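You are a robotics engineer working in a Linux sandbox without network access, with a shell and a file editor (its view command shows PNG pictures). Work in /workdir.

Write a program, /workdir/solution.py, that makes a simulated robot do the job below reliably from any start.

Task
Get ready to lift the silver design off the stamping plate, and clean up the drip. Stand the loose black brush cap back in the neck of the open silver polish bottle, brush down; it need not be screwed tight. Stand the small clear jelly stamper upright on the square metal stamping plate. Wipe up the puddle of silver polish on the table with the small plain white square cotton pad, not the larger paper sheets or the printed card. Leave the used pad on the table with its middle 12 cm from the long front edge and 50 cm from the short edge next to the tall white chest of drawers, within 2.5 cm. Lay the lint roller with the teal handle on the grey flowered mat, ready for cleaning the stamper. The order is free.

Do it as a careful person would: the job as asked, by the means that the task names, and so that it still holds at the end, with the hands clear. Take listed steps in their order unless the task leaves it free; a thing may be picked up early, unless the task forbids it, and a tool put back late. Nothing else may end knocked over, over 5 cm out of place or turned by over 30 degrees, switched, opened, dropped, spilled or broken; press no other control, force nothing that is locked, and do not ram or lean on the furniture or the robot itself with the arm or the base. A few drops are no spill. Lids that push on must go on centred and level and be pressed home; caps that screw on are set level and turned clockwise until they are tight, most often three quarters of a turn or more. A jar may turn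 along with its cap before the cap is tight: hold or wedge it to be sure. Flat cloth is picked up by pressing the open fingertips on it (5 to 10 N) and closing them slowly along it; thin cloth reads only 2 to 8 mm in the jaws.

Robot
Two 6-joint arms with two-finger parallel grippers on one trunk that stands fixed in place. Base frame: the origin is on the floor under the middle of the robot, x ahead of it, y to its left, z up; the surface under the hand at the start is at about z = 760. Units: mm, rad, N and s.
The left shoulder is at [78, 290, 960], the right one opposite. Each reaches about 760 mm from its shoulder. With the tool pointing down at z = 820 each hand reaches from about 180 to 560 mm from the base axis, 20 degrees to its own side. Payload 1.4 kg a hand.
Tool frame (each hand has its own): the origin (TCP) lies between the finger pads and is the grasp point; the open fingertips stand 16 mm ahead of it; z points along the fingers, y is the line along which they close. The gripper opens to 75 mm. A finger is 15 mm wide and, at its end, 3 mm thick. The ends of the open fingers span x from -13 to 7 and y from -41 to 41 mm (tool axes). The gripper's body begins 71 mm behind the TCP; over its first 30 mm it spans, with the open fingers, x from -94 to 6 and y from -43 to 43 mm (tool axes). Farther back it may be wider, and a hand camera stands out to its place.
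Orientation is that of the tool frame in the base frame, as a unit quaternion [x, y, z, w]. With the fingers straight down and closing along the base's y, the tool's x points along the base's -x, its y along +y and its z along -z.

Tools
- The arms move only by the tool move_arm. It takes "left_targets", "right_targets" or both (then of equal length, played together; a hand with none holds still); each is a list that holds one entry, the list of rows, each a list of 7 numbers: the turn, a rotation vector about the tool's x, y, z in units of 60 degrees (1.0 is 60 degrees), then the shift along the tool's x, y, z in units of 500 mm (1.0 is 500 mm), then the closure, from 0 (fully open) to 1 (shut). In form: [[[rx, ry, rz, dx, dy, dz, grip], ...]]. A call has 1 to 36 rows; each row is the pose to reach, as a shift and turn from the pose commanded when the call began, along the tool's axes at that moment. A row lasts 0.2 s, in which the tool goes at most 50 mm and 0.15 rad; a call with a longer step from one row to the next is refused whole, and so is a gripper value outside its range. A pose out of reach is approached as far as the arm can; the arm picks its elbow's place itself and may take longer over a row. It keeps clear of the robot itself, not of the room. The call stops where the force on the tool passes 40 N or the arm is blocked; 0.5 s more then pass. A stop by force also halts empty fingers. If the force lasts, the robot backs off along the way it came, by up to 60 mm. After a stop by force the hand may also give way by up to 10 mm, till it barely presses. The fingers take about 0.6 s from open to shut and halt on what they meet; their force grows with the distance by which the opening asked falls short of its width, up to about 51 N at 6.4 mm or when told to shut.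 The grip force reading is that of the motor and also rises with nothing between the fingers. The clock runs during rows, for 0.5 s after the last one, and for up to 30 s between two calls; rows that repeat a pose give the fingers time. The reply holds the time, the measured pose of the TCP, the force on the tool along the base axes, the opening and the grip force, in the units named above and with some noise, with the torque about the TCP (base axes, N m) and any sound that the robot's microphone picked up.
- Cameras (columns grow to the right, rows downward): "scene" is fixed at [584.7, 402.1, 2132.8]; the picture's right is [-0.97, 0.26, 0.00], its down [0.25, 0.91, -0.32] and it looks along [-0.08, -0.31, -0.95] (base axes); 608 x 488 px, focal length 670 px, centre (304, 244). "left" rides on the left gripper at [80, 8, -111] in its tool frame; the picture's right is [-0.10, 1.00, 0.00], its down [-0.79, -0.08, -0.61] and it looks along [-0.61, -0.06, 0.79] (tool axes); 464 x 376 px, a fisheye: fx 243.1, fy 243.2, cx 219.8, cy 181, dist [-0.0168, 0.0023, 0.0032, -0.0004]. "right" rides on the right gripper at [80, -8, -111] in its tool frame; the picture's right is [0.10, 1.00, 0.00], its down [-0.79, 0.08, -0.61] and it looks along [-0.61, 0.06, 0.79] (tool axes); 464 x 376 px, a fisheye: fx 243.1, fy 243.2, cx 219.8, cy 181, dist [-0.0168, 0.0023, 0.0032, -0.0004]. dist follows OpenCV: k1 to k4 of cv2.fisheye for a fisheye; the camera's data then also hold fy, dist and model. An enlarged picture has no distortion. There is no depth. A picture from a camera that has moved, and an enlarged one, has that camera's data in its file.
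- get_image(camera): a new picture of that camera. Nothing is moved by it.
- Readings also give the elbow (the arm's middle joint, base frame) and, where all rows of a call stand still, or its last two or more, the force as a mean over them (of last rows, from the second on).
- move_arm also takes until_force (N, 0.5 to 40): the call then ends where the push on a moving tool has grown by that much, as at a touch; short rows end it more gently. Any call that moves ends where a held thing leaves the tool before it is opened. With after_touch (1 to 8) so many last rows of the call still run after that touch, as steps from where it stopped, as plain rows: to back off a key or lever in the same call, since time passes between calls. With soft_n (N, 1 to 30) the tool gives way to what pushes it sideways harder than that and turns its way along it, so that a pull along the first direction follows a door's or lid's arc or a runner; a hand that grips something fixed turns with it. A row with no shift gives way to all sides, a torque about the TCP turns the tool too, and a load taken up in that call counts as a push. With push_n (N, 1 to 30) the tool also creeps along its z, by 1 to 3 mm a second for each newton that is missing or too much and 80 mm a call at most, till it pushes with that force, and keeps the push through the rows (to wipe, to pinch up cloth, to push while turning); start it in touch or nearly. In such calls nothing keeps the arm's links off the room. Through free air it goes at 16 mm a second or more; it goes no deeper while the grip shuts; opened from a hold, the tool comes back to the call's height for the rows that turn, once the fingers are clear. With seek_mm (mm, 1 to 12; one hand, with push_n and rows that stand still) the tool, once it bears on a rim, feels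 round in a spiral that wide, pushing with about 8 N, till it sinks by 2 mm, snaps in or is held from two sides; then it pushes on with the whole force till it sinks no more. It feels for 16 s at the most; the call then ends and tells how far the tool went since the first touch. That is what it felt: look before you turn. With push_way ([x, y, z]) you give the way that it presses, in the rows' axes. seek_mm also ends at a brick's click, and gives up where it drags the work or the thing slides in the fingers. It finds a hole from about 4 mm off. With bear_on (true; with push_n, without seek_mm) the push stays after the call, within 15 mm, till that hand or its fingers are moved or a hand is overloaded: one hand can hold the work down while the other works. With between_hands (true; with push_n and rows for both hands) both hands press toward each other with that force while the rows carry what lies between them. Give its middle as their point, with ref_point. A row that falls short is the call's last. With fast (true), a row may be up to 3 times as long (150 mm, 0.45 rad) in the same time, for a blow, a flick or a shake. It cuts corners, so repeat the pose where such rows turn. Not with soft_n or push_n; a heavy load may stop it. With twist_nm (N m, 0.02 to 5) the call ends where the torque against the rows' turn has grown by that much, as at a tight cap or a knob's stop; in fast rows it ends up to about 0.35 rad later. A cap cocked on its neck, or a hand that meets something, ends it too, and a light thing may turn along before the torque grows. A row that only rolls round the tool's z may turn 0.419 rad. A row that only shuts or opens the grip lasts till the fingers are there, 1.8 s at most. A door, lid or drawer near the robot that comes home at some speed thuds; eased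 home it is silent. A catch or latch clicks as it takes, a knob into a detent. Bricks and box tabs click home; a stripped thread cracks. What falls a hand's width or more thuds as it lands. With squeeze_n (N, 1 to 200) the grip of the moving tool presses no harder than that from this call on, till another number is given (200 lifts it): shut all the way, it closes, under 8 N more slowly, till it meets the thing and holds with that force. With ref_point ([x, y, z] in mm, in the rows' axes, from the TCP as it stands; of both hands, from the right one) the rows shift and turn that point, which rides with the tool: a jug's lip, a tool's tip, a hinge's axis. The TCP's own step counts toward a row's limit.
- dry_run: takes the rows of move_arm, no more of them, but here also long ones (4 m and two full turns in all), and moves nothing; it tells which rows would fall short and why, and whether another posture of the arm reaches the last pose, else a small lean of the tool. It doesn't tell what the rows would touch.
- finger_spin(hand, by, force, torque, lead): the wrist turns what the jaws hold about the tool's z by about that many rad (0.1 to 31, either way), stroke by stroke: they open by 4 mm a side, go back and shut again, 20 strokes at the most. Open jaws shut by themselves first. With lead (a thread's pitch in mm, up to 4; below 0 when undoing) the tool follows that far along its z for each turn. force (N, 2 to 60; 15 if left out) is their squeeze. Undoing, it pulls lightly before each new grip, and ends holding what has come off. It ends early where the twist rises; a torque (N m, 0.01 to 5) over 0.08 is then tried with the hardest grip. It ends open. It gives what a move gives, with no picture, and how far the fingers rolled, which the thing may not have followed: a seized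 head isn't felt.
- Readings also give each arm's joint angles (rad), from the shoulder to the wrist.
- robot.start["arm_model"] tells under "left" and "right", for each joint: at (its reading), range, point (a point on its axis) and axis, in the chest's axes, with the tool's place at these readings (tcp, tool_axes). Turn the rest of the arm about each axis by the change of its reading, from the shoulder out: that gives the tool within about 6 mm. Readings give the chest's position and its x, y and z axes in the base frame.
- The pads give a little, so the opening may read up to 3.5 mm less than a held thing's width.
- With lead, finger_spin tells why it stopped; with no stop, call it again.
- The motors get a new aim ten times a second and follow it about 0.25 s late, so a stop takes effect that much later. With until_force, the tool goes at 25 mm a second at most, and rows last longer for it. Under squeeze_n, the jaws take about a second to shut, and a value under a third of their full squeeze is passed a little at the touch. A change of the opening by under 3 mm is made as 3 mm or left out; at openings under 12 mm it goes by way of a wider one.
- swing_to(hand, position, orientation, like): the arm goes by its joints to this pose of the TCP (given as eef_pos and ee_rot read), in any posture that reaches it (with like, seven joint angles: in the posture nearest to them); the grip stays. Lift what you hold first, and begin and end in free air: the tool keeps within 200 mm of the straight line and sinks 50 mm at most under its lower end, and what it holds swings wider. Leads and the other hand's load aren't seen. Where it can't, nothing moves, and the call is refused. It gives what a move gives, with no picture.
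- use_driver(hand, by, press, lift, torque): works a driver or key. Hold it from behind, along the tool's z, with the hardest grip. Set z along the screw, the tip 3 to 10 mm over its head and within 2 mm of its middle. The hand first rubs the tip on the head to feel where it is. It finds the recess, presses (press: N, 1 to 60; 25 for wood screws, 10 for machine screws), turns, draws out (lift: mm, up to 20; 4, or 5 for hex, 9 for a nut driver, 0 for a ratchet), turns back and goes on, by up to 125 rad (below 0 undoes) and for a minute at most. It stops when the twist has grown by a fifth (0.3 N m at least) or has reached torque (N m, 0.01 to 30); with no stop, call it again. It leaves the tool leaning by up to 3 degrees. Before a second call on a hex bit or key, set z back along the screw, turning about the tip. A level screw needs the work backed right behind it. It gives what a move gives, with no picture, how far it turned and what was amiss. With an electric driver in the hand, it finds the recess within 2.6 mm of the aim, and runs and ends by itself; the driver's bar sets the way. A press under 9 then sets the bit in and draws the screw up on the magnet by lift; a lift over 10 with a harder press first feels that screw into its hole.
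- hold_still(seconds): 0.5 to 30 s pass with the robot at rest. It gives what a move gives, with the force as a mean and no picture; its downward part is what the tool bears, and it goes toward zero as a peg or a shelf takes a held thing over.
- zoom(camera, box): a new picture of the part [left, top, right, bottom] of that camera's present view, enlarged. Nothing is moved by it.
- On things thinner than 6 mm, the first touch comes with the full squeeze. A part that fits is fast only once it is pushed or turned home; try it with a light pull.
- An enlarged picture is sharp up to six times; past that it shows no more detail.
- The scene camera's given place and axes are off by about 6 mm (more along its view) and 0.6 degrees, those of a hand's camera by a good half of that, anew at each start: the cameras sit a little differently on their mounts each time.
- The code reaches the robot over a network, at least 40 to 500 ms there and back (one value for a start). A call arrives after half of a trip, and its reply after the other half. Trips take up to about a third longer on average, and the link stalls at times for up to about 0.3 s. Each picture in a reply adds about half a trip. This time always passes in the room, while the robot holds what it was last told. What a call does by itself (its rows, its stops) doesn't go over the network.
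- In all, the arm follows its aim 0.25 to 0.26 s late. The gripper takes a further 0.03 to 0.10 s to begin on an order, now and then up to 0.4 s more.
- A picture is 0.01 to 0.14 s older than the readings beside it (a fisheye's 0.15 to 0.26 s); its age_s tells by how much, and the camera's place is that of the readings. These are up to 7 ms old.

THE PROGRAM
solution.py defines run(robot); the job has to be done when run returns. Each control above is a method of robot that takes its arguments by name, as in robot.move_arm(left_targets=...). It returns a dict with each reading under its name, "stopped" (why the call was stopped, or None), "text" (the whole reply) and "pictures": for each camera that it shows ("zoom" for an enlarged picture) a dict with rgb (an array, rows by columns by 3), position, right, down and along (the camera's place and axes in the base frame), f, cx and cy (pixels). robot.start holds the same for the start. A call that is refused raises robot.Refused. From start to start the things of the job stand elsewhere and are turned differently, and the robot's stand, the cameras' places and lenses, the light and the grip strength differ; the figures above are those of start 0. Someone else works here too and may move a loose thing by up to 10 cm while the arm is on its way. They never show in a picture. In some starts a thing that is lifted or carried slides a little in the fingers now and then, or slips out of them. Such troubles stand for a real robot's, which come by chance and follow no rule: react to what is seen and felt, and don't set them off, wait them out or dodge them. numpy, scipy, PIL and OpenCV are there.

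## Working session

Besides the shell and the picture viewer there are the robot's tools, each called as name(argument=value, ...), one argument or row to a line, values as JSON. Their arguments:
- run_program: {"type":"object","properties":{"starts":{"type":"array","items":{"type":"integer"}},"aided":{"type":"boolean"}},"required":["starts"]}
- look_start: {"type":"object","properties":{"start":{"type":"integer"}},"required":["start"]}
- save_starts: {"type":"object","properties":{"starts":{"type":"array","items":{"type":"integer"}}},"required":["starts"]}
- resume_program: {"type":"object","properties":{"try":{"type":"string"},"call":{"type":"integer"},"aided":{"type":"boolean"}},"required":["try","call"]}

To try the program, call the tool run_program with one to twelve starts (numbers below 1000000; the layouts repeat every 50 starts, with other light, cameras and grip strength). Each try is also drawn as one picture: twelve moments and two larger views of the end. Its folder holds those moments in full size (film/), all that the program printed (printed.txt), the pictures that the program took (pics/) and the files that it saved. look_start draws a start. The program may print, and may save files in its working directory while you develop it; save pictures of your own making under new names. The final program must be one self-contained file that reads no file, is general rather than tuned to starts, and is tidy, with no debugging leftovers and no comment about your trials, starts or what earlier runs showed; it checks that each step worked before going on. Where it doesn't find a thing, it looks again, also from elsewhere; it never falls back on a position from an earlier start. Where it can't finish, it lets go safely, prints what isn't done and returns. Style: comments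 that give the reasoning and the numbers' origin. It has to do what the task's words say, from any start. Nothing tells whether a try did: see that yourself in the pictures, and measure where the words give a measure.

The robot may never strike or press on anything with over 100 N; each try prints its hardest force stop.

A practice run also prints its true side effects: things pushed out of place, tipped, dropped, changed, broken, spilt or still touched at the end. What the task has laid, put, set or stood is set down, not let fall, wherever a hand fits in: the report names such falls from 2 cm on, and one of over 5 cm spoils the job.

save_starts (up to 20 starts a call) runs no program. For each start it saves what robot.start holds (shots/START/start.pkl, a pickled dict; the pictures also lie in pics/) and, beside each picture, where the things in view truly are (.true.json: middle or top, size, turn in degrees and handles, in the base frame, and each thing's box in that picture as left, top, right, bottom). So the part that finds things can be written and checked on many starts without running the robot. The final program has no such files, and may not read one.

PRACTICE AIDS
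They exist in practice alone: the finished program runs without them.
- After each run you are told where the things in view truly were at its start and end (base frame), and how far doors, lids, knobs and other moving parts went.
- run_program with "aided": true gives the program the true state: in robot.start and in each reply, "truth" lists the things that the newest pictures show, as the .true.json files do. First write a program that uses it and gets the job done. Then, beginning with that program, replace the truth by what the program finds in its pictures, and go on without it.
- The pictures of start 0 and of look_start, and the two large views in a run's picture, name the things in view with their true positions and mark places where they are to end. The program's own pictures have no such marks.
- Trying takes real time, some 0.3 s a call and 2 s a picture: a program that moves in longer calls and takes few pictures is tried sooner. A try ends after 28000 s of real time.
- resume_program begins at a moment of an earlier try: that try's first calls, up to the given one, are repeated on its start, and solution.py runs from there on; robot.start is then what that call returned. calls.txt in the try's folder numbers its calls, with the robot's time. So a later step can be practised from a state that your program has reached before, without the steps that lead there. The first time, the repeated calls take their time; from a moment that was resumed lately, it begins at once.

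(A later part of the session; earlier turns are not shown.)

```bash
cd /workdir; cat src/g_errand.py
```

```text
# ---------------------------------------------------------------- moving a thing

def frame(x):
    """The origin (on the floor) and axes of a thing at a place."""
    return lifted(x, 0.0), turn(2, x[..., 2] if x.shape[-1] > 2 else 0 * x[..., 0])


def compose(outer, inner):
    return outer[0] + (outer[1] @ inner[0][..., None])[..., 0], outer[1] @ inner[1]


def pick_out(arrays, index):
    return tuple(a[index] for a in arrays)


def sight(arm, shape, x, reach):
    """A thing's place as the hand camera shows it, within reach mm of x."""
    points = np.concatenate(shape.lines(x, arm.camera().C))
    view = arm.enlarged(points, 10 + 2 * reach) if shape.radius < 20 else arm.picture()
    x, score = max((shape.fit(view, x, r) for r in {min(reach, 3), reach}), key=lambda fit: fit[1])
    if score < shape.least_close * (1 if reach > 3 else 0.75):  # a narrow search has fewer look-alikes
        raise Trouble(f"{shape.name} is not where it was")
    return x


class Errand:
    """Takes a thing from its place to a goal, with the arm and the grip that suit both ends.

    A grip is a pose of the tool in the thing's own frame, a goal is a place for that frame; grips()
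    and goals() give many of each, with their costs. BALLS is the thing's shape in its frame.
    """

    PLUMB = 10.0  # the last part of the way down, which has to be vertical
    PARTING = 50.0  # the opening for letting go; the hand sways by some millimetres as it rises
    SLIDE = 18.0  # how far the thing may slide between the pads and still be held
    DOUBT = (0.05, 0.05, 0.08, 0.1)  # against a slide across, between and along the line of sight, and a turn

    def __init__(self, arms, survey):
        self.survey, self.x = survey, survey[self.SHAPE]
        self.obstacles = survey.obstacles(without=self.SHAPE)
        self.targets, self.holding = self.goals(), False
        options = []
        for arm in arms:
            *grips, cost = self.grips(arm)
            picks = compose(frame(self.x), grips)
            cost = cost + stretch(arm, *picks)
            ok = np.isfinite(cost)
            cost[ok] += crowding(arm, *pick_out(picks, ok), self.OPENING, self.obstacles)
            best = np.argsort(cost)[:min(np.isfinite(cost).sum(), 120)]
            options.append((*self.pair(arm, pick_out(grips, best), cost[best], frame(self.x)), arm))
        self.cost, self.grip, self.goal, self.arm = min(options, key=lambda option: option[0])
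        if not np.isfinite(self.cost):
            raise Trouble(f"neither arm can take {self.SHAPE.name} to its place")

    def pair(self, arm, grips, cost, start):
        """The cheapest grip and goal, after their cost. Less turning of the joints is better."""
        *goals, extra = self.targets
        if not len(cost) or not len(extra):
            return np.inf, None, None
        i, j = combinations(np.arange(len(cost)), np.arange(len(extra)))
        places = compose(pick_out(goals, j), pick_out(grips, i))
        way = arm.solve(*places)[0] - arm.solve(*compose(start, grips))[0][i]
        cost = cost[i] + extra[j] + stretch(arm, *places, self.PLUMB) + 0.06 * (way ** 2).sum(-1)
        total, k = cheapest(cost, lambda k: crowding(arm, *pick_out(places, k), self.PARTING, self.obstacles, self.PLUMB))
        return total, pick_out(grips, i[k]), pick_out(goals, j[k])

    def run(self):
        self.base = frame(self.x)  # the frame over which the hand is
        self.take()
        self.carry()
        self.deliver()

    def over(self, height):
        p, R = compose(self.base, self.grip)
        return raised(self.arm, p, height), R

    def come_over(self):
        arm = self.arm
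        arm.swing([arm.aside(300, 400, 0.5), arm.solve(*self.over(130))[0], arm.solve(*self.over(70))[0]],
                  opening=self.OPENING)
        arm.locate()

    def take(self):
        arm = self.arm
        self.come_over()
        for height, reach in ((35, 12), (16, 3)):
            self.x = sight(arm, self.SHAPE, self.x, reach)
            self.base = frame(self.x)
            arm.approach(*self.over(height))
        arm.settle(self.over(7)[0], (2, 4))
        arm.settle(self.over(0)[0], (3, 1.2))
        self.grasp()

    def grasp(self):
        arm = self.arm
        self.holding = True
        arm.jaws(0, squeeze_n=self.SQUEEZE)
        self.check_hold()
        arm.locate()
        (p, R), (aimed, axes) = arm.pose(), compose(self.base, self.grip)
        self.regrip((p - aimed) @ axes * [1, 0, 1], rotvec(axes.T @ R)[1])  # closing centres it in y

    def regrip(self, shift, angle):
        """Notes that the tool has shifted on the thing, and turned about the line between its pads."""
        p, R = self.grip
        self.grip = p + R @ shift, R @ turn(1, angle)

    def check_hold(self):
        if not self.WIDTH[0] < self.arm.width() < self.WIDTH[1]:
            raise Trouble(f"{self.SHAPE.name} is not in the fingers as it should be")

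    def outline(self, eye):
        return self.SHAPE.lines(0 * self.x, eye)

    def misleading(self, turns):
        """For turns in the fingers, whether the outline would fit the picture for a wrong reason."""
        return False

    def look_at_grip(self, *others):
        """Follows a slide or turn between the pads. Returns the picture, which also shows others."""
        self.check_hold()
        arm, (p, R), eye = self.arm, self.grip, self.arm.mount[0]
        lines = [(line - p) @ R for line in self.outline(p + R @ eye)]
        here, axes = arm.pose()
        points = np.concatenate([here + np.concatenate(lines) @ axes.T, *others])
        view = arm.enlarged(points, 22) if np.ptp(arm.camera().pixels(points), axis=0).max() < 200 else arm.picture()
        along = unit(-eye * [1, 0, 1])
        ways = np.array([np.cross([0, 1, 0], along), [0, 1, 0], along])

        def score(v):  # faint outlines have look-alikes, so a change has to fit clearly better
            moved = [line @ turn(1, -v[:, 3]) + (v[:, :3] @ ways)[:, None] for line in lines]
            change = (v / [2.0, 0.7, 2.0, 0.06]) ** 2
            return edges.score(moved) - (change / (1 + change)) @ self.DOUBT - self.misleading(v[:, 3])

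        slip = np.zeros(4)
        for blur, reach, step, halvings in ((0.6, [self.SLIDE, 0, self.SLIDE, 0.6], [0.7, 1, 3, 0.03], 0),
                                            (0.2, [0.8, 0.8, 3, 0.03], [0.2, 0.2, 1, 0.01], 2)):
            edges = Edges(view.placed(*arm.mount), max(1.2, blur * view.f[0] / 140))  # blur is in mm
            slip, quality = search(score, slip, reach, step, halvings)
        if quality > 0.8 * self.SHAPE.least_close:  # the fingers hide a part
            self.regrip(-turn(1, -slip[3]) @ (slip[:3] @ ways), -slip[3])
        return view

    def travel(self, base):
        """Carries the thing to over another frame, as low as is clear, so that a slip does no harm."""
        arm, (p, R) = self.arm, self.grip
        load = np.column_stack([(self.BALLS[:, :3] - p) @ R, self.BALLS[:, 3]])
        balls = np.vstack([hand_shape(arm, self.WIDTH[1]), load])
        ends = [compose(b, self.grip) for b in (self.base, base)]
        for height in (18, 25, 33, 42, 52, 65, 80, 100, 130):
            q = [arm.solve(raised(arm, p, height), R)[0] for p, R in ends]
            if clearance(balls, *arm.true_pose(np.linspace(*q, 40)), self.obstacles + [TABLE]).min() > 11:
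                break
        arm.rise(max(self.over(height)[0][2] - arm.pose()[0][2], 10))
        self.check_hold()
        self.base = base
        arm.swing(q[1:], step=25)
        arm.locate()

    def carry(self):
        for _ in range(3):
            self.travel((self.goal[0] + (self.PLUMB - 10) * UP, self.goal[1]))
            before = self.grip
            self.look_at_grip()
            if np.linalg.norm(rotvec(before[1].T @ self.grip[1])) < 0.12:
                return
            cost, _, goal = self.pair(self.arm, [a[None] for a in self.grip], np.zeros(1), self.base)
            if not np.isfinite(cost):
                break
            self.goal = goal
        raise Trouble(f"{self.SHAPE.name} has turned in the fingers")

    def deliver(self):
        self.set_down()

    def set_down(self):
        """Lowers the thing till it is aimed 2 mm into what it stands on; the soft arm takes that up.

        A hand that stays higher than that twice has met the ground early.
        """
        self.arm.approach(*self.over(12))
        self.look_at_grip()
        self.arm.settle(self.over(6)[0], (3, 4))
        for _ in range(2):
            if self.arm.nudge(self.over(-2)[0])[2] < 3:
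                break
        self.let_go()

    def let_go(self):
        self.arm.jaws(self.PARTING)
        self.holding = False

    def release(self):
        """Puts back what is still in the fingers."""
        if self.holding:
            self.PARTING = self.OPENING
            with contextlib.suppress(Trouble):
                self.travel(frame(self.x))
                self.set_down()
        if self.holding:
            self.let_go()


def rod(places, radii, z):
    return np.array([(s, 0, z, r) for s, r in np.broadcast(places, radii)], float)


class StamperErrand(Errand):
    SHAPE, OPENING, SQUEEZE, WIDTH = STAMPER, 50.0, 20, (25, 37)
    BALLS = np.array([(0, 0, z, 18) for z in (775, 789, 803)], float)

    def grips(self, arm):
        """By its widest part, which is above its middle, so that it hangs upright."""
        azimuth, lean = combinations(np.radians(np.arange(0, 360, 7.5)), np.radians(np.arange(-50, 61, 5.0)))
        return np.tile(801 * UP, (len(lean), 1)), leaning(azimuth, lean), lean ** 2

    def goals(self):
        yaw = np.radians(np.arange(0, 360, 7.5))
        return np.tile(at_height(self.survey[PLATE], PLATE.z - MAT_Z), (len(yaw), 1)), turn(2, yaw), 0 * yaw

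    def deliver(self):
        plate = sight(self.arm, PLATE, self.survey[PLATE], 3)
        self.base = at_height(plate, self.base[0][2]), self.base[1]
        self.set_down()


class RollerErrand(Errand):
    SHAPE, OPENING, SQUEEZE, WIDTH, PARTING = ROLLER, 44.0, 40, (10, 26), 44.0
    BALLS = np.vstack([rod(np.arange(-96, 0, 12), 11, ROLLER.z), rod(np.arange(10, 97, 12), 23, ROLLER.z)])

    def grips(self, arm):
        """By the handle, near to the roll, which is the heavy end, and as deep as the table allows."""
        way, place, pitch, roll = combinations([1.0, -1.0], np.arange(-28.0, -71, -14), np.radians(np.arange(55, 136, 5.0)),
                                               np.radians(np.arange(-20, 21, 10.0)))
        R = turn(2, np.arccos(way)) @ grasp_axes(heading(0.0), -UP, pitch, roll)
        inward = unit(R[..., 2] * [0, 1, 1])
        tips = (FINGER[2:4] + [0, self.OPENING / 2 + 3, 0]) * [[[1, 1, 1]], [[1, -1, 1]]]
        lowest = (R[:, 2] @ tips.reshape(-1, 3).T).min(1)
        p = place[:, None] * heading(0.0) + ROLLER.z * UP + ((ROLLER.z + lowest - TABLE_Z - 4.5) / np.cos(roll))[:, None] * inward
        cost = (place / 70) ** 2 + (pitch - 1.6) ** 2 + (roll / 0.3) ** 2
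        hand, (sheets, handle) = hand_shape(arm, self.WIDTH[0]), ROLLER.blocks(np.zeros(3))
        gap = np.minimum(clearance(hand, p, R, [sheets]), clearance(hand[hand[:, 2] < -50], p, R, [handle]))
        return p, R, np.where(gap > 6, cost, np.inf)

    def outline(self, eye):
        """The hand hides the end that is not on its camera's side."""
        lines = super().outline(eye)
        return lines[3:6] if self.grip[1][0, 0] > 0 else lines[:3]

    def goals(self):
        """Places with the roll on the bare mat, the roomier the better.

        The handle is held off the ground by the roll, so at need it may jut over a sheet or the edge.
        """
        mat = self.survey.mat
        x, y, yaw = combinations(*(np.arange(-h, h, 8.0) for h in MAT_HALF), np.radians(np.arange(0, 360, 7.5)))
        origin = at_height(mat.centre, MAT_Z - TABLE_Z) + np.stack([x, y, 0 * x], -1) @ turn(2, mat.yaw).T
        points = origin[:, None] + self.BALLS[:, :1] * heading(yaw)[:, None]
        room = self.survey.bare_mat()(points) - self.BALLS[:, 3]
        ok = (room[:, self.BALLS[:, 0] > 0].min(1) > 7) & self.survey.on_mat(points, -15).all(1)
        ok[ok] = clearance(self.BALLS, origin[ok], turn(2, yaw[ok]), self.obstacles) > 8
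        return origin[ok], turn(2, yaw[ok]), 4 * np.exp(-np.maximum(room[ok].min(1), -3) / 10)


class CapErrand(Errand):
    SHAPE, OPENING, SQUEEZE, WIDTH, PLUMB, SLIDE = CAP, 28.0, 20, (12, 19), 46.0, 10.0
    DOUBT = (0.05, 0.05, 0.15, 0.25)  # its mouth shows against the bottle's many rings
    BALLS = np.vstack([rod([-10, 0, 10], 9, CAP.z), rod(np.arange(18, 44, 5), 3, CAP.z)])
    TOP = np.array([-CAP.radius, 0, CAP.z])
    lean = None  # once it is let go, how far its top is off the bottle's axis

    def grips(self, arm):
        """Slantwise from behind its top, so that the same grip can also hold it upright.

        The fingertips' corner comes 24 mm from the cap's mouth and 3.5 mm over the mat.
        """
        pitch, roll = combinations(np.radians(np.arange(40, 61, 2.0)), np.radians(np.arange(-20, 21, 2.5)))
        R = grasp_axes(heading(0.0), -UP, pitch, roll)
        inward = np.cos(pitch)[:, None] * R[..., 0] + np.sin(pitch)[:, None] * R[..., 2]
        drop = (5.5 - 11 * np.abs(np.sin(roll))) / np.cos(roll)
        p = self.TOP + [CAP_LENGTH - 24, 0, 0] + drop[:, None] * inward - R @ FINGER[3]
        return p, R, (roll / 0.35) ** 2 + ((pitch - 0.95) / 0.25) ** 2

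    def goals(self):
        yaw = np.radians(np.arange(0, 360, 3.0))
        Q = turn(2, yaw) @ turn(1, np.pi / 2)
        return at_height(self.survey[BOTTLE], SEATED_Z) - Q @ self.TOP, Q, 0 * yaw

    def outline(self, eye):
        """Held, the cap hides its stem from the camera, and its sides merge with the fingers."""
        axis = heading(0.0)
        return [arc(self.TOP + 0.8 * axis, axis, 8.0, eye, count=25),
                arc(self.TOP + CAP_LENGTH * axis, axis, CAP_RADIUS, eye, -1.2, 1.2, 25)]

    def misleading(self, turns):
        """With its top turned toward the camera, the arc of its mouth would fall on the top's ring."""
        return np.arccos(self.grip[1][0, 2]) - turns < 0.68

    def point(self, s):
        """In tool axes, the point of the cap's axis that is s from its top."""
        return (self.TOP + [s, 0, 0] - self.grip[0]) @ self.grip[1]

    def where(self, s):
        """That point, from the middle of the bottle's rim."""
        p, R = self.arm.pose()
        return p + R @ self.point(s) - at_height(self.bottle, NECK_Z)

    def steer(self, s, height, off):
        """Moves that point to a height over the rim, and off its middle; returns the miss."""
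        return self.arm.nudge(at_height(self.bottle + off, NECK_Z + height), self.point(s))

    def bottle_outline(self):
        return np.concatenate(NECK.lines(self.bottle, self.arm.camera().C))

    def follow_bottle(self, view, shape, reach):
        place, score = shape.fit(view, self.bottle, reach)
        if score > shape.least_close:
            self.bottle = place
        return score > shape.least_close

    def sight_bottle(self):
        """The neck shows between the fingers while the cap hangs beyond it and to the camera's side.

        Cap and neck are seen in one picture, so that the camera's own errors drop out.
        """
        arm = self.arm
        self.away = unit(self.bottle - arm.camera().C[:2])
        R = arm.pose()[1]
        R = spin(np.cross(R @ (self.point(1) - self.point(0)), -UP)) @ R
        off = 9 * self.away + 5 * np.sign(arm.mount[0][1]) * R[:2, 1]
        arm.approach(at_height(self.bottle + off, NECK_Z + 22) - R @ self.point(BRUSH_END), R)
        for reach in (4, 8, 12):
            for _ in range(3):
                if np.linalg.norm(self.steer(BRUSH_END, 20, off)[:2]) < 2:
                    break
            if self.follow_bottle(self.look_at_grip(self.bottle_outline()), NECK, reach):
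                return
        raise Trouble("the open bottle is not where it was")

    def hover(self, s, off=0.0):
        """Brings the brush's end, or the cap's mouth, to just over the rim. Either has 1.3 mm of play.

        The arm's steps scatter by about as much, so it takes several; it ends after a good one.
        They go down bit by bit, since the shoulder would lag by a centimetre if it had to reverse.
        Once the stem is in the neck, a wide step shifts the bottle.
        """
        for k, height in enumerate((17, 13, 10, 8, 7.5, 7, 6.5, 6, 5.5, 5, 4.5, 4, 4, 4, 4, 4, 4, 4)):
            self.steer(s, np.clip(self.where(s)[2], 3, height), off)
            if s == CAP_LENGTH:
                view = self.look_at_grip(self.bottle_outline())
                self.follow_bottle(view, UnderCap(view), 3)
            x, y, z = self.where(s)
            if z < -4 or (z < 9 and np.linalg.norm(np.subtract((x, y), off)) < 0.4 + 0.025 * k):
                return

    def feed_brush(self):
        """Where it comes to rest on the rim, it is tried nearer and farther; the camera tells that worst."""
        for off in np.outer([0, 1.2, -1.2], self.away):
            self.hover(BRUSH_END, off)
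            for _ in range(2):
                if self.steer(BRUSH_END, -6.5, off)[2] < 3.5:
                    break
            self.look_at_grip()
            if self.where(BRUSH_END)[2] < -3:
                return
            self.arm.rise(10)
            self.sight_bottle()
        raise Trouble("the brush does not find the bottle's neck")

    def look_at_lean(self):
        """In its place the cap stands straight. Caught on the rim, its top is 12 mm aside and 5 mm higher."""
        top = arc(at_height(self.bottle, SEATED_Z), UP, 22, self.arm.camera().C)
        view = self.arm.enlarged(np.concatenate([top, self.bottle_outline()]))

        def score(lean):
            top = lifted(self.bottle + lean, SEATED_Z + 5 * (np.linalg.norm(lean, axis=-1) > STRAIGHT))
            axis = unit(lifted(self.bottle + lean / 8, NECK_Z) - top)
            return edges.score([arc(top + 0.8 * axis, axis, 8.0, view.C),
                                *flanks(top + 3 * axis, top + CAP_LENGTH * axis, CAP_RADIUS, view.C, 7)])

        lean = np.zeros(2)
        for blur, reach, step in ((0.5, 17, 0.6), (0.15, 0.6, 0.15)):
            edges = Edges(view, max(1.2, blur * view.f[0] / 130))  # blur is in mm
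            lean, quality = search(score, lean, [reach] * 2, [step] * 2)
        if quality < 0.35:
            raise Trouble("the brush cap is not to be seen on the bottle")
        self.lean = lean

    def deliver(self):
        """Lets the cap go just over the rim, brush inside; it sinks the last centimetre by itself.

        Pushed down, it would catch on the rim and drag the bottle.
        """
        self.bottle = self.survey[BOTTLE]
        self.sight_bottle()
        self.feed_brush()
        self.hover(CAP_LENGTH)
        self.let_go()
        self.lean = 12 * self.away  # till it is seen to be straight
        self.look_at_lean()


class CapPinch(CapErrand):
    """Rights a cap that has caught on the rim. It leans to the side to which it is off, so the
    fingers close gently along that line; that slides it over the neck, and it drops home.
    """

    OPENING = 56.0

    def __init__(self, arms, survey, bottle, lean):
        self.bottle, self.lean, self.holding = bottle, lean, False
        azimuth, tilt = combinations(np.radians(np.arange(0, 360, 7.5)), np.radians(np.arange(0, 61, 7.5)))
        R = leaning(azimuth, tilt)
        p = at_height(-2 * unit(lean), SEATED_Z - 8) - R @ [-2, 0, 8]  # the pads' middle, 2 mm past the axis
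        poses = compose(frame(bottle), (p, R))
        cost = (heading(azimuth)[:, :2] @ unit(lean) / 0.2) ** 2 + (tilt - 0.4) ** 2
        cost = np.array([cost + stretch(arm, *poses) + crowding(arm, *poses, self.OPENING, survey.obstacles())
                         for arm in arms])
        which, k = np.unravel_index(cost.argmin(), cost.shape)
        self.cost, self.arm, self.grip = cost.min(), arms[which], (p[k], R[k])
        if not np.isfinite(self.cost):
            raise Trouble("neither arm can get at the leaning brush cap")

    def run(self):
        arm, self.base, planned = self.arm, frame(self.bottle), unit(self.lean)
        self.come_over()
        arm.approach(*self.over(35))
        self.look_at_lean()
        if self.lean @ planned > STRAIGHT:
            arm.approach(*self.over(20))
            arm.settle(self.over(8)[0], (2, 4))
            arm.settle(self.over(0)[0], (1, 3), 5)
            arm.jaws(0, squeeze_n=3)
            arm.jaws(self.OPENING)
            self.look_at_lean()
```

```bash
cd /workdir; cat src/c_arm.py; cat t63.py t75.py devrun.py
```

```text
# ---------------------------------------------------------------- arms

# Joint ranges and link lengths as robot.start["arm_model"] gives them (its third joint is fixed).
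LOW = np.array([-2.583, -1.536, 0.035, -1.536, 0.035, -2.059])
HIGH = np.array([3.019, 2.059, 3.054, 1.536, 3.107, 2.059])
UPPER_ARM, FOREARM, FOREARM_BEND = 264.0, np.hypot(60, 245), np.arctan2(60, 245)
WRIST_TO_TCP = np.array([44.0, 0.0, 166.3])
OPEN = 75.0
# A finger's outline as its camera sees it, in tool axes, with y counted from the pad.
FINGER = np.array([(-29, 0, -14), (-20.5, 0, 0), (-8, 0, 15.5), (6.5, 0, 15.5), (6.5, 1.9, 15.8), (6.5, 2.3, 15.2),
                   (6.5, 4.3, 4), (6.5, 6.4, -8), (6.5, 7.8, -16)])


class Arm:
    """One arm. Poses given to it and by it are true ones, as the hand camera sees them on the mat.

    The readings differ from the truth mostly by a fixed offset of each joint. These offsets are
    fitted to all sightings so far; what is left of the last sighting is applied near to it.
    """

    # Expected sizes of: joint offsets, the shoulder's place, the links' sag.
    PRIOR = np.array([0.04] * 6 + [8.0] * 3 + [0.015] * 2)

    def __init__(self, robot, side):
        self.robot, self.side = robot, side
        self.sign = 1.0 if side == "right" else -1.0
        self.shoulder = np.array([60.0, -300.0 * self.sign, 960.0])
        self.reply = robot.start
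        self.anchor()
        self.closure = 0.0
        self.mat = None
        self.errors = np.zeros(len(self.PRIOR))
        self.sightings = []
        self.rest = None
        self.lens = View(robot.start["pictures"][side])
        p, R = self.reading()
        self.mount = R.T @ (self.lens.C - p), R.T @ self.lens.R

    # -- readings and kinematics

    def reading(self):
        return (np.array(self.reply[self.side + "_eef_pos"], float),
                Rotation.from_quat(self.reply[self.side + "_ee_rot"]).as_matrix())

    def joints(self):
        return np.delete(self.reply[self.side + "_joint angles"], 2)

    def width(self):
        return self.reply[self.side + "_width"]

    def links(self, q):
        """Shoulder, elbow, both wrist points, and the tool's place and axes, for joint angles."""
        R = turn(2, self.sign * q[..., 0])
        points = [self.shoulder + R @ [20.0, 0, 0]]
        for joint, link in ((1, [0, 0, UPPER_ARM]), (2, [-60.0, 0, 245]), (3, [0, 0, 74.0])):
            R = R @ turn(1, q[..., joint])
            points.append(points[-1] + R @ link)
        R = R @ turn(0, self.sign * (q[..., 4] - np.pi / 2)) @ turn(2, self.sign * q[..., 5])
        return (*points, points[-1] + R @ WRIST_TO_TCP, R)

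    def forward(self, q):
        return self.links(q)[4:]

    def inverse(self, p, R):
        """Joint angles (elbow up) for tool poses, and by how much the arm could stretch farther."""
        x, z = R[..., 0], R[..., 2]
        wrist = p - R @ WRIST_TO_TCP - self.shoulder
        azimuth = np.arctan2(wrist[..., 1], wrist[..., 0])
        out, side = heading(azimuth), heading(azimuth + np.pi / 2)
        pitch = np.arctan2((z * out).sum(-1), z[..., 2]) % (2 * np.pi)
        r = (wrist * out).sum(-1) - 20 - 74 * np.sin(pitch)
        h = wrist[..., 2] - 74 * np.cos(pitch)
        span = np.hypot(r, h)
        bend = np.arccos(np.clip((span ** 2 - UPPER_ARM ** 2 - FOREARM ** 2) / (2 * UPPER_ARM * FOREARM), -1, 1))
        lift = np.arctan2(r, h) - np.arctan2(FOREARM * np.sin(bend), UPPER_ARM + FOREARM * np.cos(bend))
        x0 = np.cos(pitch)[..., None] * out - np.sin(pitch)[..., None] * UP
        roll = np.arctan2((x * np.cross(z, x0)).sum(-1), (x * x0).sum(-1))
        yaw = -np.arcsin(np.clip((z * side).sum(-1), -1, 1))
        elbow = bend + FOREARM_BEND
        q = [self.sign * azimuth, lift, elbow, pitch - lift - elbow, np.pi / 2 + self.sign * yaw, self.sign * roll]
        return np.stack(q, -1), UPPER_ARM + FOREARM - span

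    def _offsets(self, q, errors):
        sag = np.zeros_like(q)
        forearm = np.sin(q[..., 1] + q[..., 2] - FOREARM_BEND)
        sag[..., 1] = errors[9] * (np.sin(q[..., 1]) + forearm / 2)
        sag[..., 2] = errors[10] * forearm
        return errors[:6] + sag

    def _modelled(self, q, errors):
        p, R = self.forward(q + self._offsets(q, errors))
        return p + errors[6:9], R

    def _leftover(self, q):
        if self.rest is None:
            return np.zeros(6)
        near, rest = self.rest
        return np.exp(-np.sum((q - near) ** 2, -1) / 0.25)[..., None] * rest

    def true_pose(self, q):
        p, R = self._modelled(q, self.errors)
        rest = self._leftover(q)
        return p + rest[..., :3], spin(rest[..., 3:]) @ R

    def pose(self):
        return self.true_pose(self.joints())

    def solve(self, p, R):
        """The joint readings at which the tool truly has a pose, and the reach to spare."""
        p = p - self.errors[6:9]
        q, _ = self.inverse(p, R)
        rest = self._leftover(q - self._offsets(q, self.errors))
        q, spare = self.inverse(p - rest[..., :3], spin(-rest[..., 3:]) @ R)
        q = q - self._offsets(q, self.errors)
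        bend = q[..., 2] - FOREARM_BEND  # the controller, too, must take the elbow for bent
        return q, np.minimum(spare, (UPPER_ARM + FOREARM) * bend * np.abs(bend) / 8)

    # -- the hand camera

    def _camera(self, p, R):
        return p + R @ self.mount[0], R @ self.mount[1]

    def find_fingers(self):
        """Corrects the camera's place on the hand by the outlines of the open fingers."""
        p, R = self.pose()
        view = self.enlarged(p + np.array([[6, 39, 15], [6, -39, 15]]) @ R.T, 14).placed(*self.mount)
        finger = polyline(FINGER, 4) + [0, self.width() / 2, 0]
        offset = np.zeros(3)
        for blur, reach, step, halvings in ((3, 12, 1, 0), (1.2, 1, 0.25, 1)):
            edges = Edges(view, blur)
            offset, score = search(lambda v: edges.score([v[:, None] + finger * [1, s, 1] for s in (1, -1)]),
                                   offset, [reach] * 3, [step] * 3, halvings)
        if score > 0.55:
            self.mount = self.mount[0] - offset, self.mount[1]
        return score > 0.55

    def camera(self):
        return self.lens.placed(*self._camera(*self.pose()))

    def picture(self):
        picture = self.robot.get_image(camera=self.side)["pictures"][self.side]
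        return View(picture).placed(*self._camera(*self.pose()))

    def enlarged(self, points, margin=8):
        """An enlarged picture of the part of the view that holds the points."""
        camera = self.camera()
        uv = camera.pixels(points)
        half = max((np.ptp(uv, axis=0) / 2).max() + margin, 40)
        middle = (uv.min(0) + uv.max(0)) / 2
        box = np.concatenate([np.maximum(middle - half, 0), np.minimum(middle + half, camera.size)])
        if (box[2:] - box[:2]).min() < 20:
            raise Trouble("the place to look at is out of the hand camera's view")
        view = View(self.robot.zoom(camera=self.side, box=box.tolist())["pictures"]["zoom"])
        return view.placed(camera.C, camera.R)

    def locate(self):
        """Finds the hand's true pose over the mat. Returns the picture, or None if it did not."""
        self.reply = self.robot.hold_still(seconds=0.5)
        picture = self.picture()
        view = self.mat.locate(picture, 12) if self.sightings else None
        view = view or self.mat.locate(picture, 36)  # 6 degrees and 20 mm at the worst
        if view is None:
            return None
        q = self.joints()
        self.sightings = [s for s in self.sightings if np.abs(s[0] - q).max() > 0.04] + [(q, view.C, view.R)]
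        qs, Cs, Rs = map(np.array, zip(*self.sightings))

        def misses(errors):  # the joints' play is about 1.5 mm and 0.3 degrees
            C, R = self._camera(*self._modelled(qs, errors))
            turns = rotvec(R @ Rs.transpose(0, 2, 1))
            return np.concatenate([(C - Cs).ravel() / 1.5, turns.ravel() / 0.005, errors / self.PRIOR])

        self.errors = least_squares(misses, self.errors, x_scale=self.PRIOR, loss="soft_l1", f_scale=2).x
        R = view.R @ self.mount[1].T
        p_model, R_model = self._modelled(q, self.errors)
        self.rest = q, np.concatenate([view.C - R @ self.mount[0] - p_model, rotvec(R @ R_model.T)])
        return view

    # -- motion

    def anchor(self):
        """Counts the aim, which the readings do not tell, from where the arm now rests."""
        self.aim = self.forward(self.joints())

    def play(self, poses, opening=None, **options):
        """Sends poses (as the readings count them), a row each."""
        if opening is not None:
            self.closure = float(np.clip(1 - opening / OPEN, 0, 1))
        for first in range(0, len(poses), 36):
            p0, R0 = self.aim
            part = poses[first:first + 36]
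            rows = [[*(rotvec(R0.T @ R) / (np.pi / 3)), *(R0.T @ (p - p0) / 500), self.closure] for p, R in part]
            self.reply = self.robot.move_arm(**{self.side + "_targets": [np.array(rows).tolist()]}, **options)
            self.aim = part[-1]
            if self.reply["stopped"] or "out of reach" in self.reply["text"]:
                self.anchor()
                raise Trouble(f"the {self.side} arm was stopped: {self.reply['stopped'] or 'out of reach'}")

    @staticmethod
    def feasible(stations):
        """The elbow stays bent, 5 mm short of full reach, where the controller is still steady.

        Shoulder and wrist make up for that, so that only reach is lost.
        """
        stations = np.asarray(stations)
        lacking = np.maximum(FOREARM_BEND + 0.28 - stations[..., 2:3], 0)
        return np.clip(stations + lacking * [0, -0.5, 1, -0.5, 0, 0], LOW + 0.005, HIGH - 0.005)

    def rows(self, stations, step):
        """Poses along straight lines in joint space, from the present aim through the stations."""
        poses, q0 = [], self.inverse(*self.aim)[0]
        for q1 in stations:
            p, R = self.forward(np.linspace(q0, q1, 21))
            longest = max(np.linalg.norm(np.diff(p, axis=0), axis=1).max() / step,
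                          np.linalg.norm(rotvec(R[1:] @ R[:-1].transpose(0, 2, 1)), axis=1).max() / 0.13)
            count = max(1, int(np.ceil(20 * longest)))
            poses += zip(*self.forward(np.linspace(q0, q1, count + 1)[1:]))
            q0 = q1
        return poses

    def swing(self, stations, step=40, opening=None):
        """A move through free air that ends with a dying wiggle.

        The wiggle frees the joints of their friction's lag (up to 10 mm), so that the arm rests
        where it is aimed.
        """
        stations, wiggle = self.feasible(stations), np.array([1, 1, -1, 1.5, 1.5, 1.5]) * 0.014
        ending = [np.clip(stations[-1] + a * wiggle, LOW, HIGH) for a in (1, -0.8, 0.6, -0.4, 0.2, 0)]
        self.play(self.rows(stations, step) + [self.forward(q) for q in ending], opening)
        self.anchor()

    def glide(self, stops, step=2.5, R=None, **options):
        """Goes through true places near by, at step mm a row, and turns to R if that is far off.

        The aim keeps the lead that it has on the tool, so the joints' friction costs nothing as long
        as they keep their direction. A turn reverses some of them, and spoils the place by 2 mm.
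        """
        p, axes = self.pose()
        turning = rotvec((axes if R is None else R) @ axes.T)
        turning *= np.linalg.norm(turning) > 0.035
        path = np.vstack([p, stops])
        lengths = np.linalg.norm(np.diff(path, axis=0, prepend=path[:1]), axis=1).cumsum()
        parts = np.linspace(0, 1, int(max(lengths[-1] / step, np.linalg.norm(turning) / 0.03)) + 2)
        points = np.stack([np.interp(parts * lengths[-1], lengths, c) for c in path.T], 1)
        q, _ = self.solve(points, spin(parts[:, None] * turning) @ axes)
        self.play(list(zip(*self.forward(self.feasible(self.inverse(*self.aim)[0] + q[1:] - q[0])))), **options)

    def approach(self, p, R):
        self.glide(p, R=R)
        self.locate()

    def nudge(self, target, point=np.zeros(3)):
        """Takes a point of the tool (in its axes) to a place near by; returns how it is seen to miss.

        Only the base, the shoulder and the wrist's pitch move, which hardly turns the tool. The
        elbow's friction would swallow 2 degrees at each change of direction.
        """
        steps = np.eye(6)[[0, 1, 3]]
        p, R = self.true_pose(self.joints() + 1e-3 * np.vstack([np.zeros(6), steps]))
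        places = p + R @ point
        change = 1e-3 * np.linalg.solve((places[1:] - places[0]).T, target - places[0]) @ steps
        self.play(self.rows([self.feasible(self.inverse(*self.aim)[0] + change)], 2.5))
        self.locate()
        p, R = self.pose()
        return p + R @ point - target

    def settle(self, p, within, tries=3):
        """Nudges the hand to a place, till it is seen within so many mm of it, level and in height."""
        for _ in range(tries):
            miss = self.nudge(p)
            if np.linalg.norm(miss[:2]) < within[0] and abs(miss[2]) < within[1]:
                return
        if np.linalg.norm(miss) > 7:
            raise Trouble(f"the {self.side} hand does not get to where it is sent")

    def rise(self, height):
        """The aim goes 8 mm farther than the tool is to, for the play of the joints as they reverse."""
        p = self.pose()[0]
        self.glide([raised(self, p, h) + 8 * UP for h in (10, height)], 6)

    def withdraw(self):
        """Goes up, as far as it can reach, and parks."""
        p, R = self.pose()
        with contextlib.suppress(Trouble):
            self.rise(50)
        with contextlib.suppress(Trouble):
            self.swing([self.solve(raised(self, p, 130), R)[0]])
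        self.park()

    def jaws(self, opening, **options):
        self.play([self.aim] * 3, opening, **options)
        return self.width()

    def aside(self, x, y, azimuth):
        """Joint angles for a place high over the arm's own side of the table, fingers down."""
        return self.inverse(np.array([x, -y * self.sign, 1005.0]), leaning(-azimuth * self.sign, 0.0))[0]

    def park(self):
        """Goes where the arm hides nothing from the scene camera."""
        thrice(lambda: self.swing([self.aside(300, 400, 0.5), self.aside(130, 490, 1.22)]))
import dev,sys,numpy as np,cv2
from PIL import Image
ims=[]
for a in sys.argv[1:]:
    run,ns=a.split(':');C=dev.calls(run)
    for n in map(int,ns.split(',')):
        while not (C[n][0]=='zoom'): n-=1
        im=dev.rgb(run,n,C);im=(255*(im/255.)**.6).astype(np.uint8);im=cv2.resize(im,(300,int(300*im.shape[0]/im.shape[1])),interpolation=cv2.INTER_AREA)
        o=np.zeros((300,300,3),np.uint8);o[:im.shape[0]]=im[:300];cv2.putText(o,f'{run[9:]}:{n}',(2,12),0,.45,(255,255,0));ims.append(o)
while len(ims)%4: ims.append(0*ims[0])
Image.fromarray(np.vstack([np.hstack(ims[i:i+4]) for i in range(0,len(ims),4)])).save('v/b.png')
import dev,sys,numpy as np,cv2
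from PIL import Image
ims=[]
for a in sys.argv[1:]:
    run,ns=a.split(':');C=dev.calls(run)
    for n in map(int,ns.split(',')):
        while not C[n][2]['pictures']: n-=1
        im=dev.rgb(run,n,C);im=cv2.resize(im,(400,324),interpolation=cv2.INTER_AREA)
        cv2.putText(im,f'{run[9:]}:{n}',(2,12),0,.45,(255,0,0));ims.append(im)
while len(ims)%3: ims.append(0*ims[0])
Image.fromarray(np.vstack([np.hstack(ims[i:i+3]) for i in range(0,len(ims),3)])).save('v/b.png')
"""development wrapper: the sources plus logging"""
import sys,time,traceback; sys.path.insert(0,'/workdir')
import dev,numpy as np
M=dev.load();np.set_printoptions(precision=1,suppress=True,linewidth=200)
LOG=open('log.txt','w');ST={}
def log(*a): print(f"[{ST['r'].n if 'r' in ST else 0}]",*a,file=LOG,flush=True)
def wrap(owner,name,after=None,before=None):
    f=getattr(owner,name)
    def g(*a,**k):
        if before: before(*a,**k)
        r=f(*a,**k)
        if after: after(r,*a,**k)
        return r
    setattr(owner,name,g)
def fit_after(r,shape,view,x,reach,edges=None):
    if edges is None and view.C[2]<1500:
        log('   fit',shape.name,'moved',r[0][:2]-x[:2],np.degrees(r[0][2:]-x[2:]),f'score {r[1]:.2f} reach {reach} camz {view.C[2]:.0f}');dev.keep('fit',view,name=shape.name,x0=x,x=r[0],score=r[1],n=ST['r'].n,reach=reach)
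wrap(M.Shape,'fit',fit_after)
def seek_before(S,shape,plan): pass
def survey_after(r,S,mat,left):
    c=mat.centre;log('SURVEY',' | '.join(f"{k.name[4:]} {np.r_[v[:2]-c[:2],np.degrees(v[2:])]}" for k,v in S.places.items()),'stands',len(S.stands),'puddles',[len(p) for p in S.puddles(S.wide)],'scores',ST.pop('sc',''))
    for v in mat.views: dev.keep('mat',v,centre=c,yaw=mat.yaw,n=ST['r'].n)
    dev.keep('wideplan',S.wide.view,n=ST['r'].n)
wrap(M.Survey,'__init__',survey_after)
def find_after(r,shape,plan,*a):
    if r: ST['sc']=ST.get('sc','')+f" {shape.name.split()[-1] if shape is not M.CAPPED else 'capped'} "+'/'.join(f'{s:.2f}' for x,s in [r[0]]+[q for q in r if np.linalg.norm(q[0][:2]-r[0][0][:2])>20][:1])
wrap(M.Shape,'find',find_after);wrap(M.Roller,'find',find_after)
def errand_after(r,e,arms,survey):
    R=M.compose(e.goal,e.grip)[1];log('ERRAND',e.SHAPE.name,e.arm.side,f'cost {e.cost:.1f} lean at place {np.degrees(np.arccos(-R[2,2])):.0f}','grip',e.grip[0],'goal',e.goal[0]-survey.mat.centre,f'{np.degrees(np.arctan2(e.goal[1][1,0],e.goal[1][0,0])):.0f}')
wrap(M.Errand,'__init__',errand_after)
wrap(M.PadSlide,'__init__',lambda r,e,*a:log('PADSLIDE',e.arm.side,f'cost {e.cost:.1f}',np.array(e.stops)))
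def settle_before(a,*x): ST['n0']=ST['r'].n
wrap(M.Arm,'settle',lambda r,a,p,*x:log(f'  settle x{(ST["r"].n-ST["n0"])//3} z {p[2]:.0f}',a.pose()[0]-p),settle_before)
wrap(M.Arm,'approach',lambda r,a,p,R:log(f'  approach z {p[2]:.0f}',a.pose()[0]-p,f'{np.degrees(np.linalg.norm(M.rotvec(a.pose()[1]@R.T))):.1f}deg'))
wrap(M.Arm,'locate',lambda r,a:r is None and log('   no locate at',a.pose()[0]))
wrap(M.Arm,'find_fingers',lambda r,a:r or log('no fingers'))
wrap(M.Arm,'jaws',lambda r,a,o,**k:log('  jaws',o,r))
wrap(M.Errand,'travel',lambda r,e,b:log('  travelled, height',round(e.arm.pose()[0][2]-M.compose(e.base,e.grip)[0][2]),'w',e.arm.width()))
def truth_of(e):
    T=[t for t in ST['r'].last.get('truth') or [] if 'centre' in t];c=e.arm.mat.centre;o=''
    for t in T:
        if t['name']=='flowered work mat': ST['off']=np.r_[c[:2]-t['centre'][:2],0]
    return {t['name']:t for t in sorted(T,key=lambda t:t['centre'][1])}
def grip_before(e,*o): ST['g']=e.grip
def grip_after(view,e,*o):
    p,R=ST['g'];q,Q=e.grip;a=M.rotvec(R.T@Q)[1];log('   grip slip',Q.T@(p-q),f'{np.degrees(a):.1f} q {ST.get("q",0):.2f} w {e.arm.width()}')
    dev.keep('grip',view,name=e.SHAPE.name,taken=ST['g'],grip=e.grip,mount=e.arm.mount,n=ST['r'].n,x=e.x,bottle=getattr(e,'bottle',None),truth=truth_of(e),pose=e.arm.pose())
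wrap(M.Errand,'look_at_grip',grip_after,grip_before)
wrap(M,'search',lambda r,*a:ST.update(q=r[1]))
def cap_truth(e):
    T=truth_of(e)
    if 'polish brush cap' in T and 'silver stamping polish' in T:
        L=[t for t in ST['r'].last['truth'] if t['name']=='polish brush cap' and 'centre' in t];b=T['silver stamping polish'];c=min(L,key=lambda t:np.linalg.norm(np.subtract(t['centre'],b['centre'])))
        return f"true {np.array(c['centre'])-[*b['centre'][:2],0]} tilt {c['tilt']} bottle {b['centre']}"
    return ''
def steer_after(r,e,s,h,*b):
    d=e.where(32)-e.where(31);log(f'  steer s {s:.0f} h {h:.0f} miss',r,f'tilt {np.degrees(np.arccos(-d[2])):.1f} | mid',e.where(30.5)+[0,0,808.5],cap_truth(e))
wrap(M.CapErrand,'steer',steer_after)
wrap(M.CapErrand,'hover',lambda r,e,s,*b:log(f' HOVER {s:.0f} after {(ST["r"].n-ST["n0"])//3} at',e.where(s),cap_truth(e)),settle_before)
wrap(M.CapErrand,'look_at_lean',lambda r,e:log(f' LEAN {e.lean} q {ST["q"]:.2f}',cap_truth(e)))
wrap(M.CapPinch,'__init__',lambda r,e,*a:log('CAPPINCH',e.arm.side,f'cost {e.cost:.1f}',e.lean))
wrap(M.PadSlide,'press',lambda r,e:log('  pressed',e.arm.pose()[0]-e.over(0)[0]))
wrap(M.PadSlide,'slide',lambda r,e,stop,w:log('  slid, pad off',e.x[:2]-stop,'hand off pad',e.arm.pose()[0]-e.over(0)[0],'F',e.arm.reply[e.arm.side+'_contact_force']))
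wrap(M.PadSlide,'clings',lambda r,e,p:log('  clings',r,'lift',e.arm.camera().C-p.C))
def edge_after(r,views,start,out,half):
    log('  edge',start,out,r);views[0].C[2]<1500 and dev.keep('edge',views[0])
wrap(M,'table_edge',edge_after)
def goal_after(r,j):
    d=j.mat.local(M.at_height(r,761))-[-298,-250];log('PAD GOAL error',d);ST['goal']=d
wrap(M.Job,'find_pad_goal',lambda r,j:'goal' in ST or goal_after(r,j))
import json;OPT=json.load(open('/workdir/opts.json'))
M.Job.TRIES=OPT.get('tries',2)
for k in OPT.get('skip',[]): setattr(M.Job,k,lambda j:True)
if OPT.get('force'):
    hov=M.CapErrand.hover
    def forced(e,s,off=0.0):
        if s==M.CAP_LENGTH and 'forced' not in ST:
            ST['forced']=1;hov(e,s);off=OPT['force']*M.heading(float(e.bottle[0]*7.3))[:2];log('FORCED',off);e.steer(s,3,off);e.steer(s,3,off);return
        return hov(e,s,off)
    M.CapErrand.hover=forced
M.print=lambda *a:(log(*a),print(*a))
def run(robot):
    robot=ST['r']=dev.Rec(robot);t=time.time()
    try: M.run(robot)
    except Exception: log(traceback.format_exc());print(traceback.format_exc()[-900:])
    print('calls',robot.n,'time',robot.last.get('time'),f'real {time.time()-t:.0f}s','goal err',ST.get('goal'))
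```

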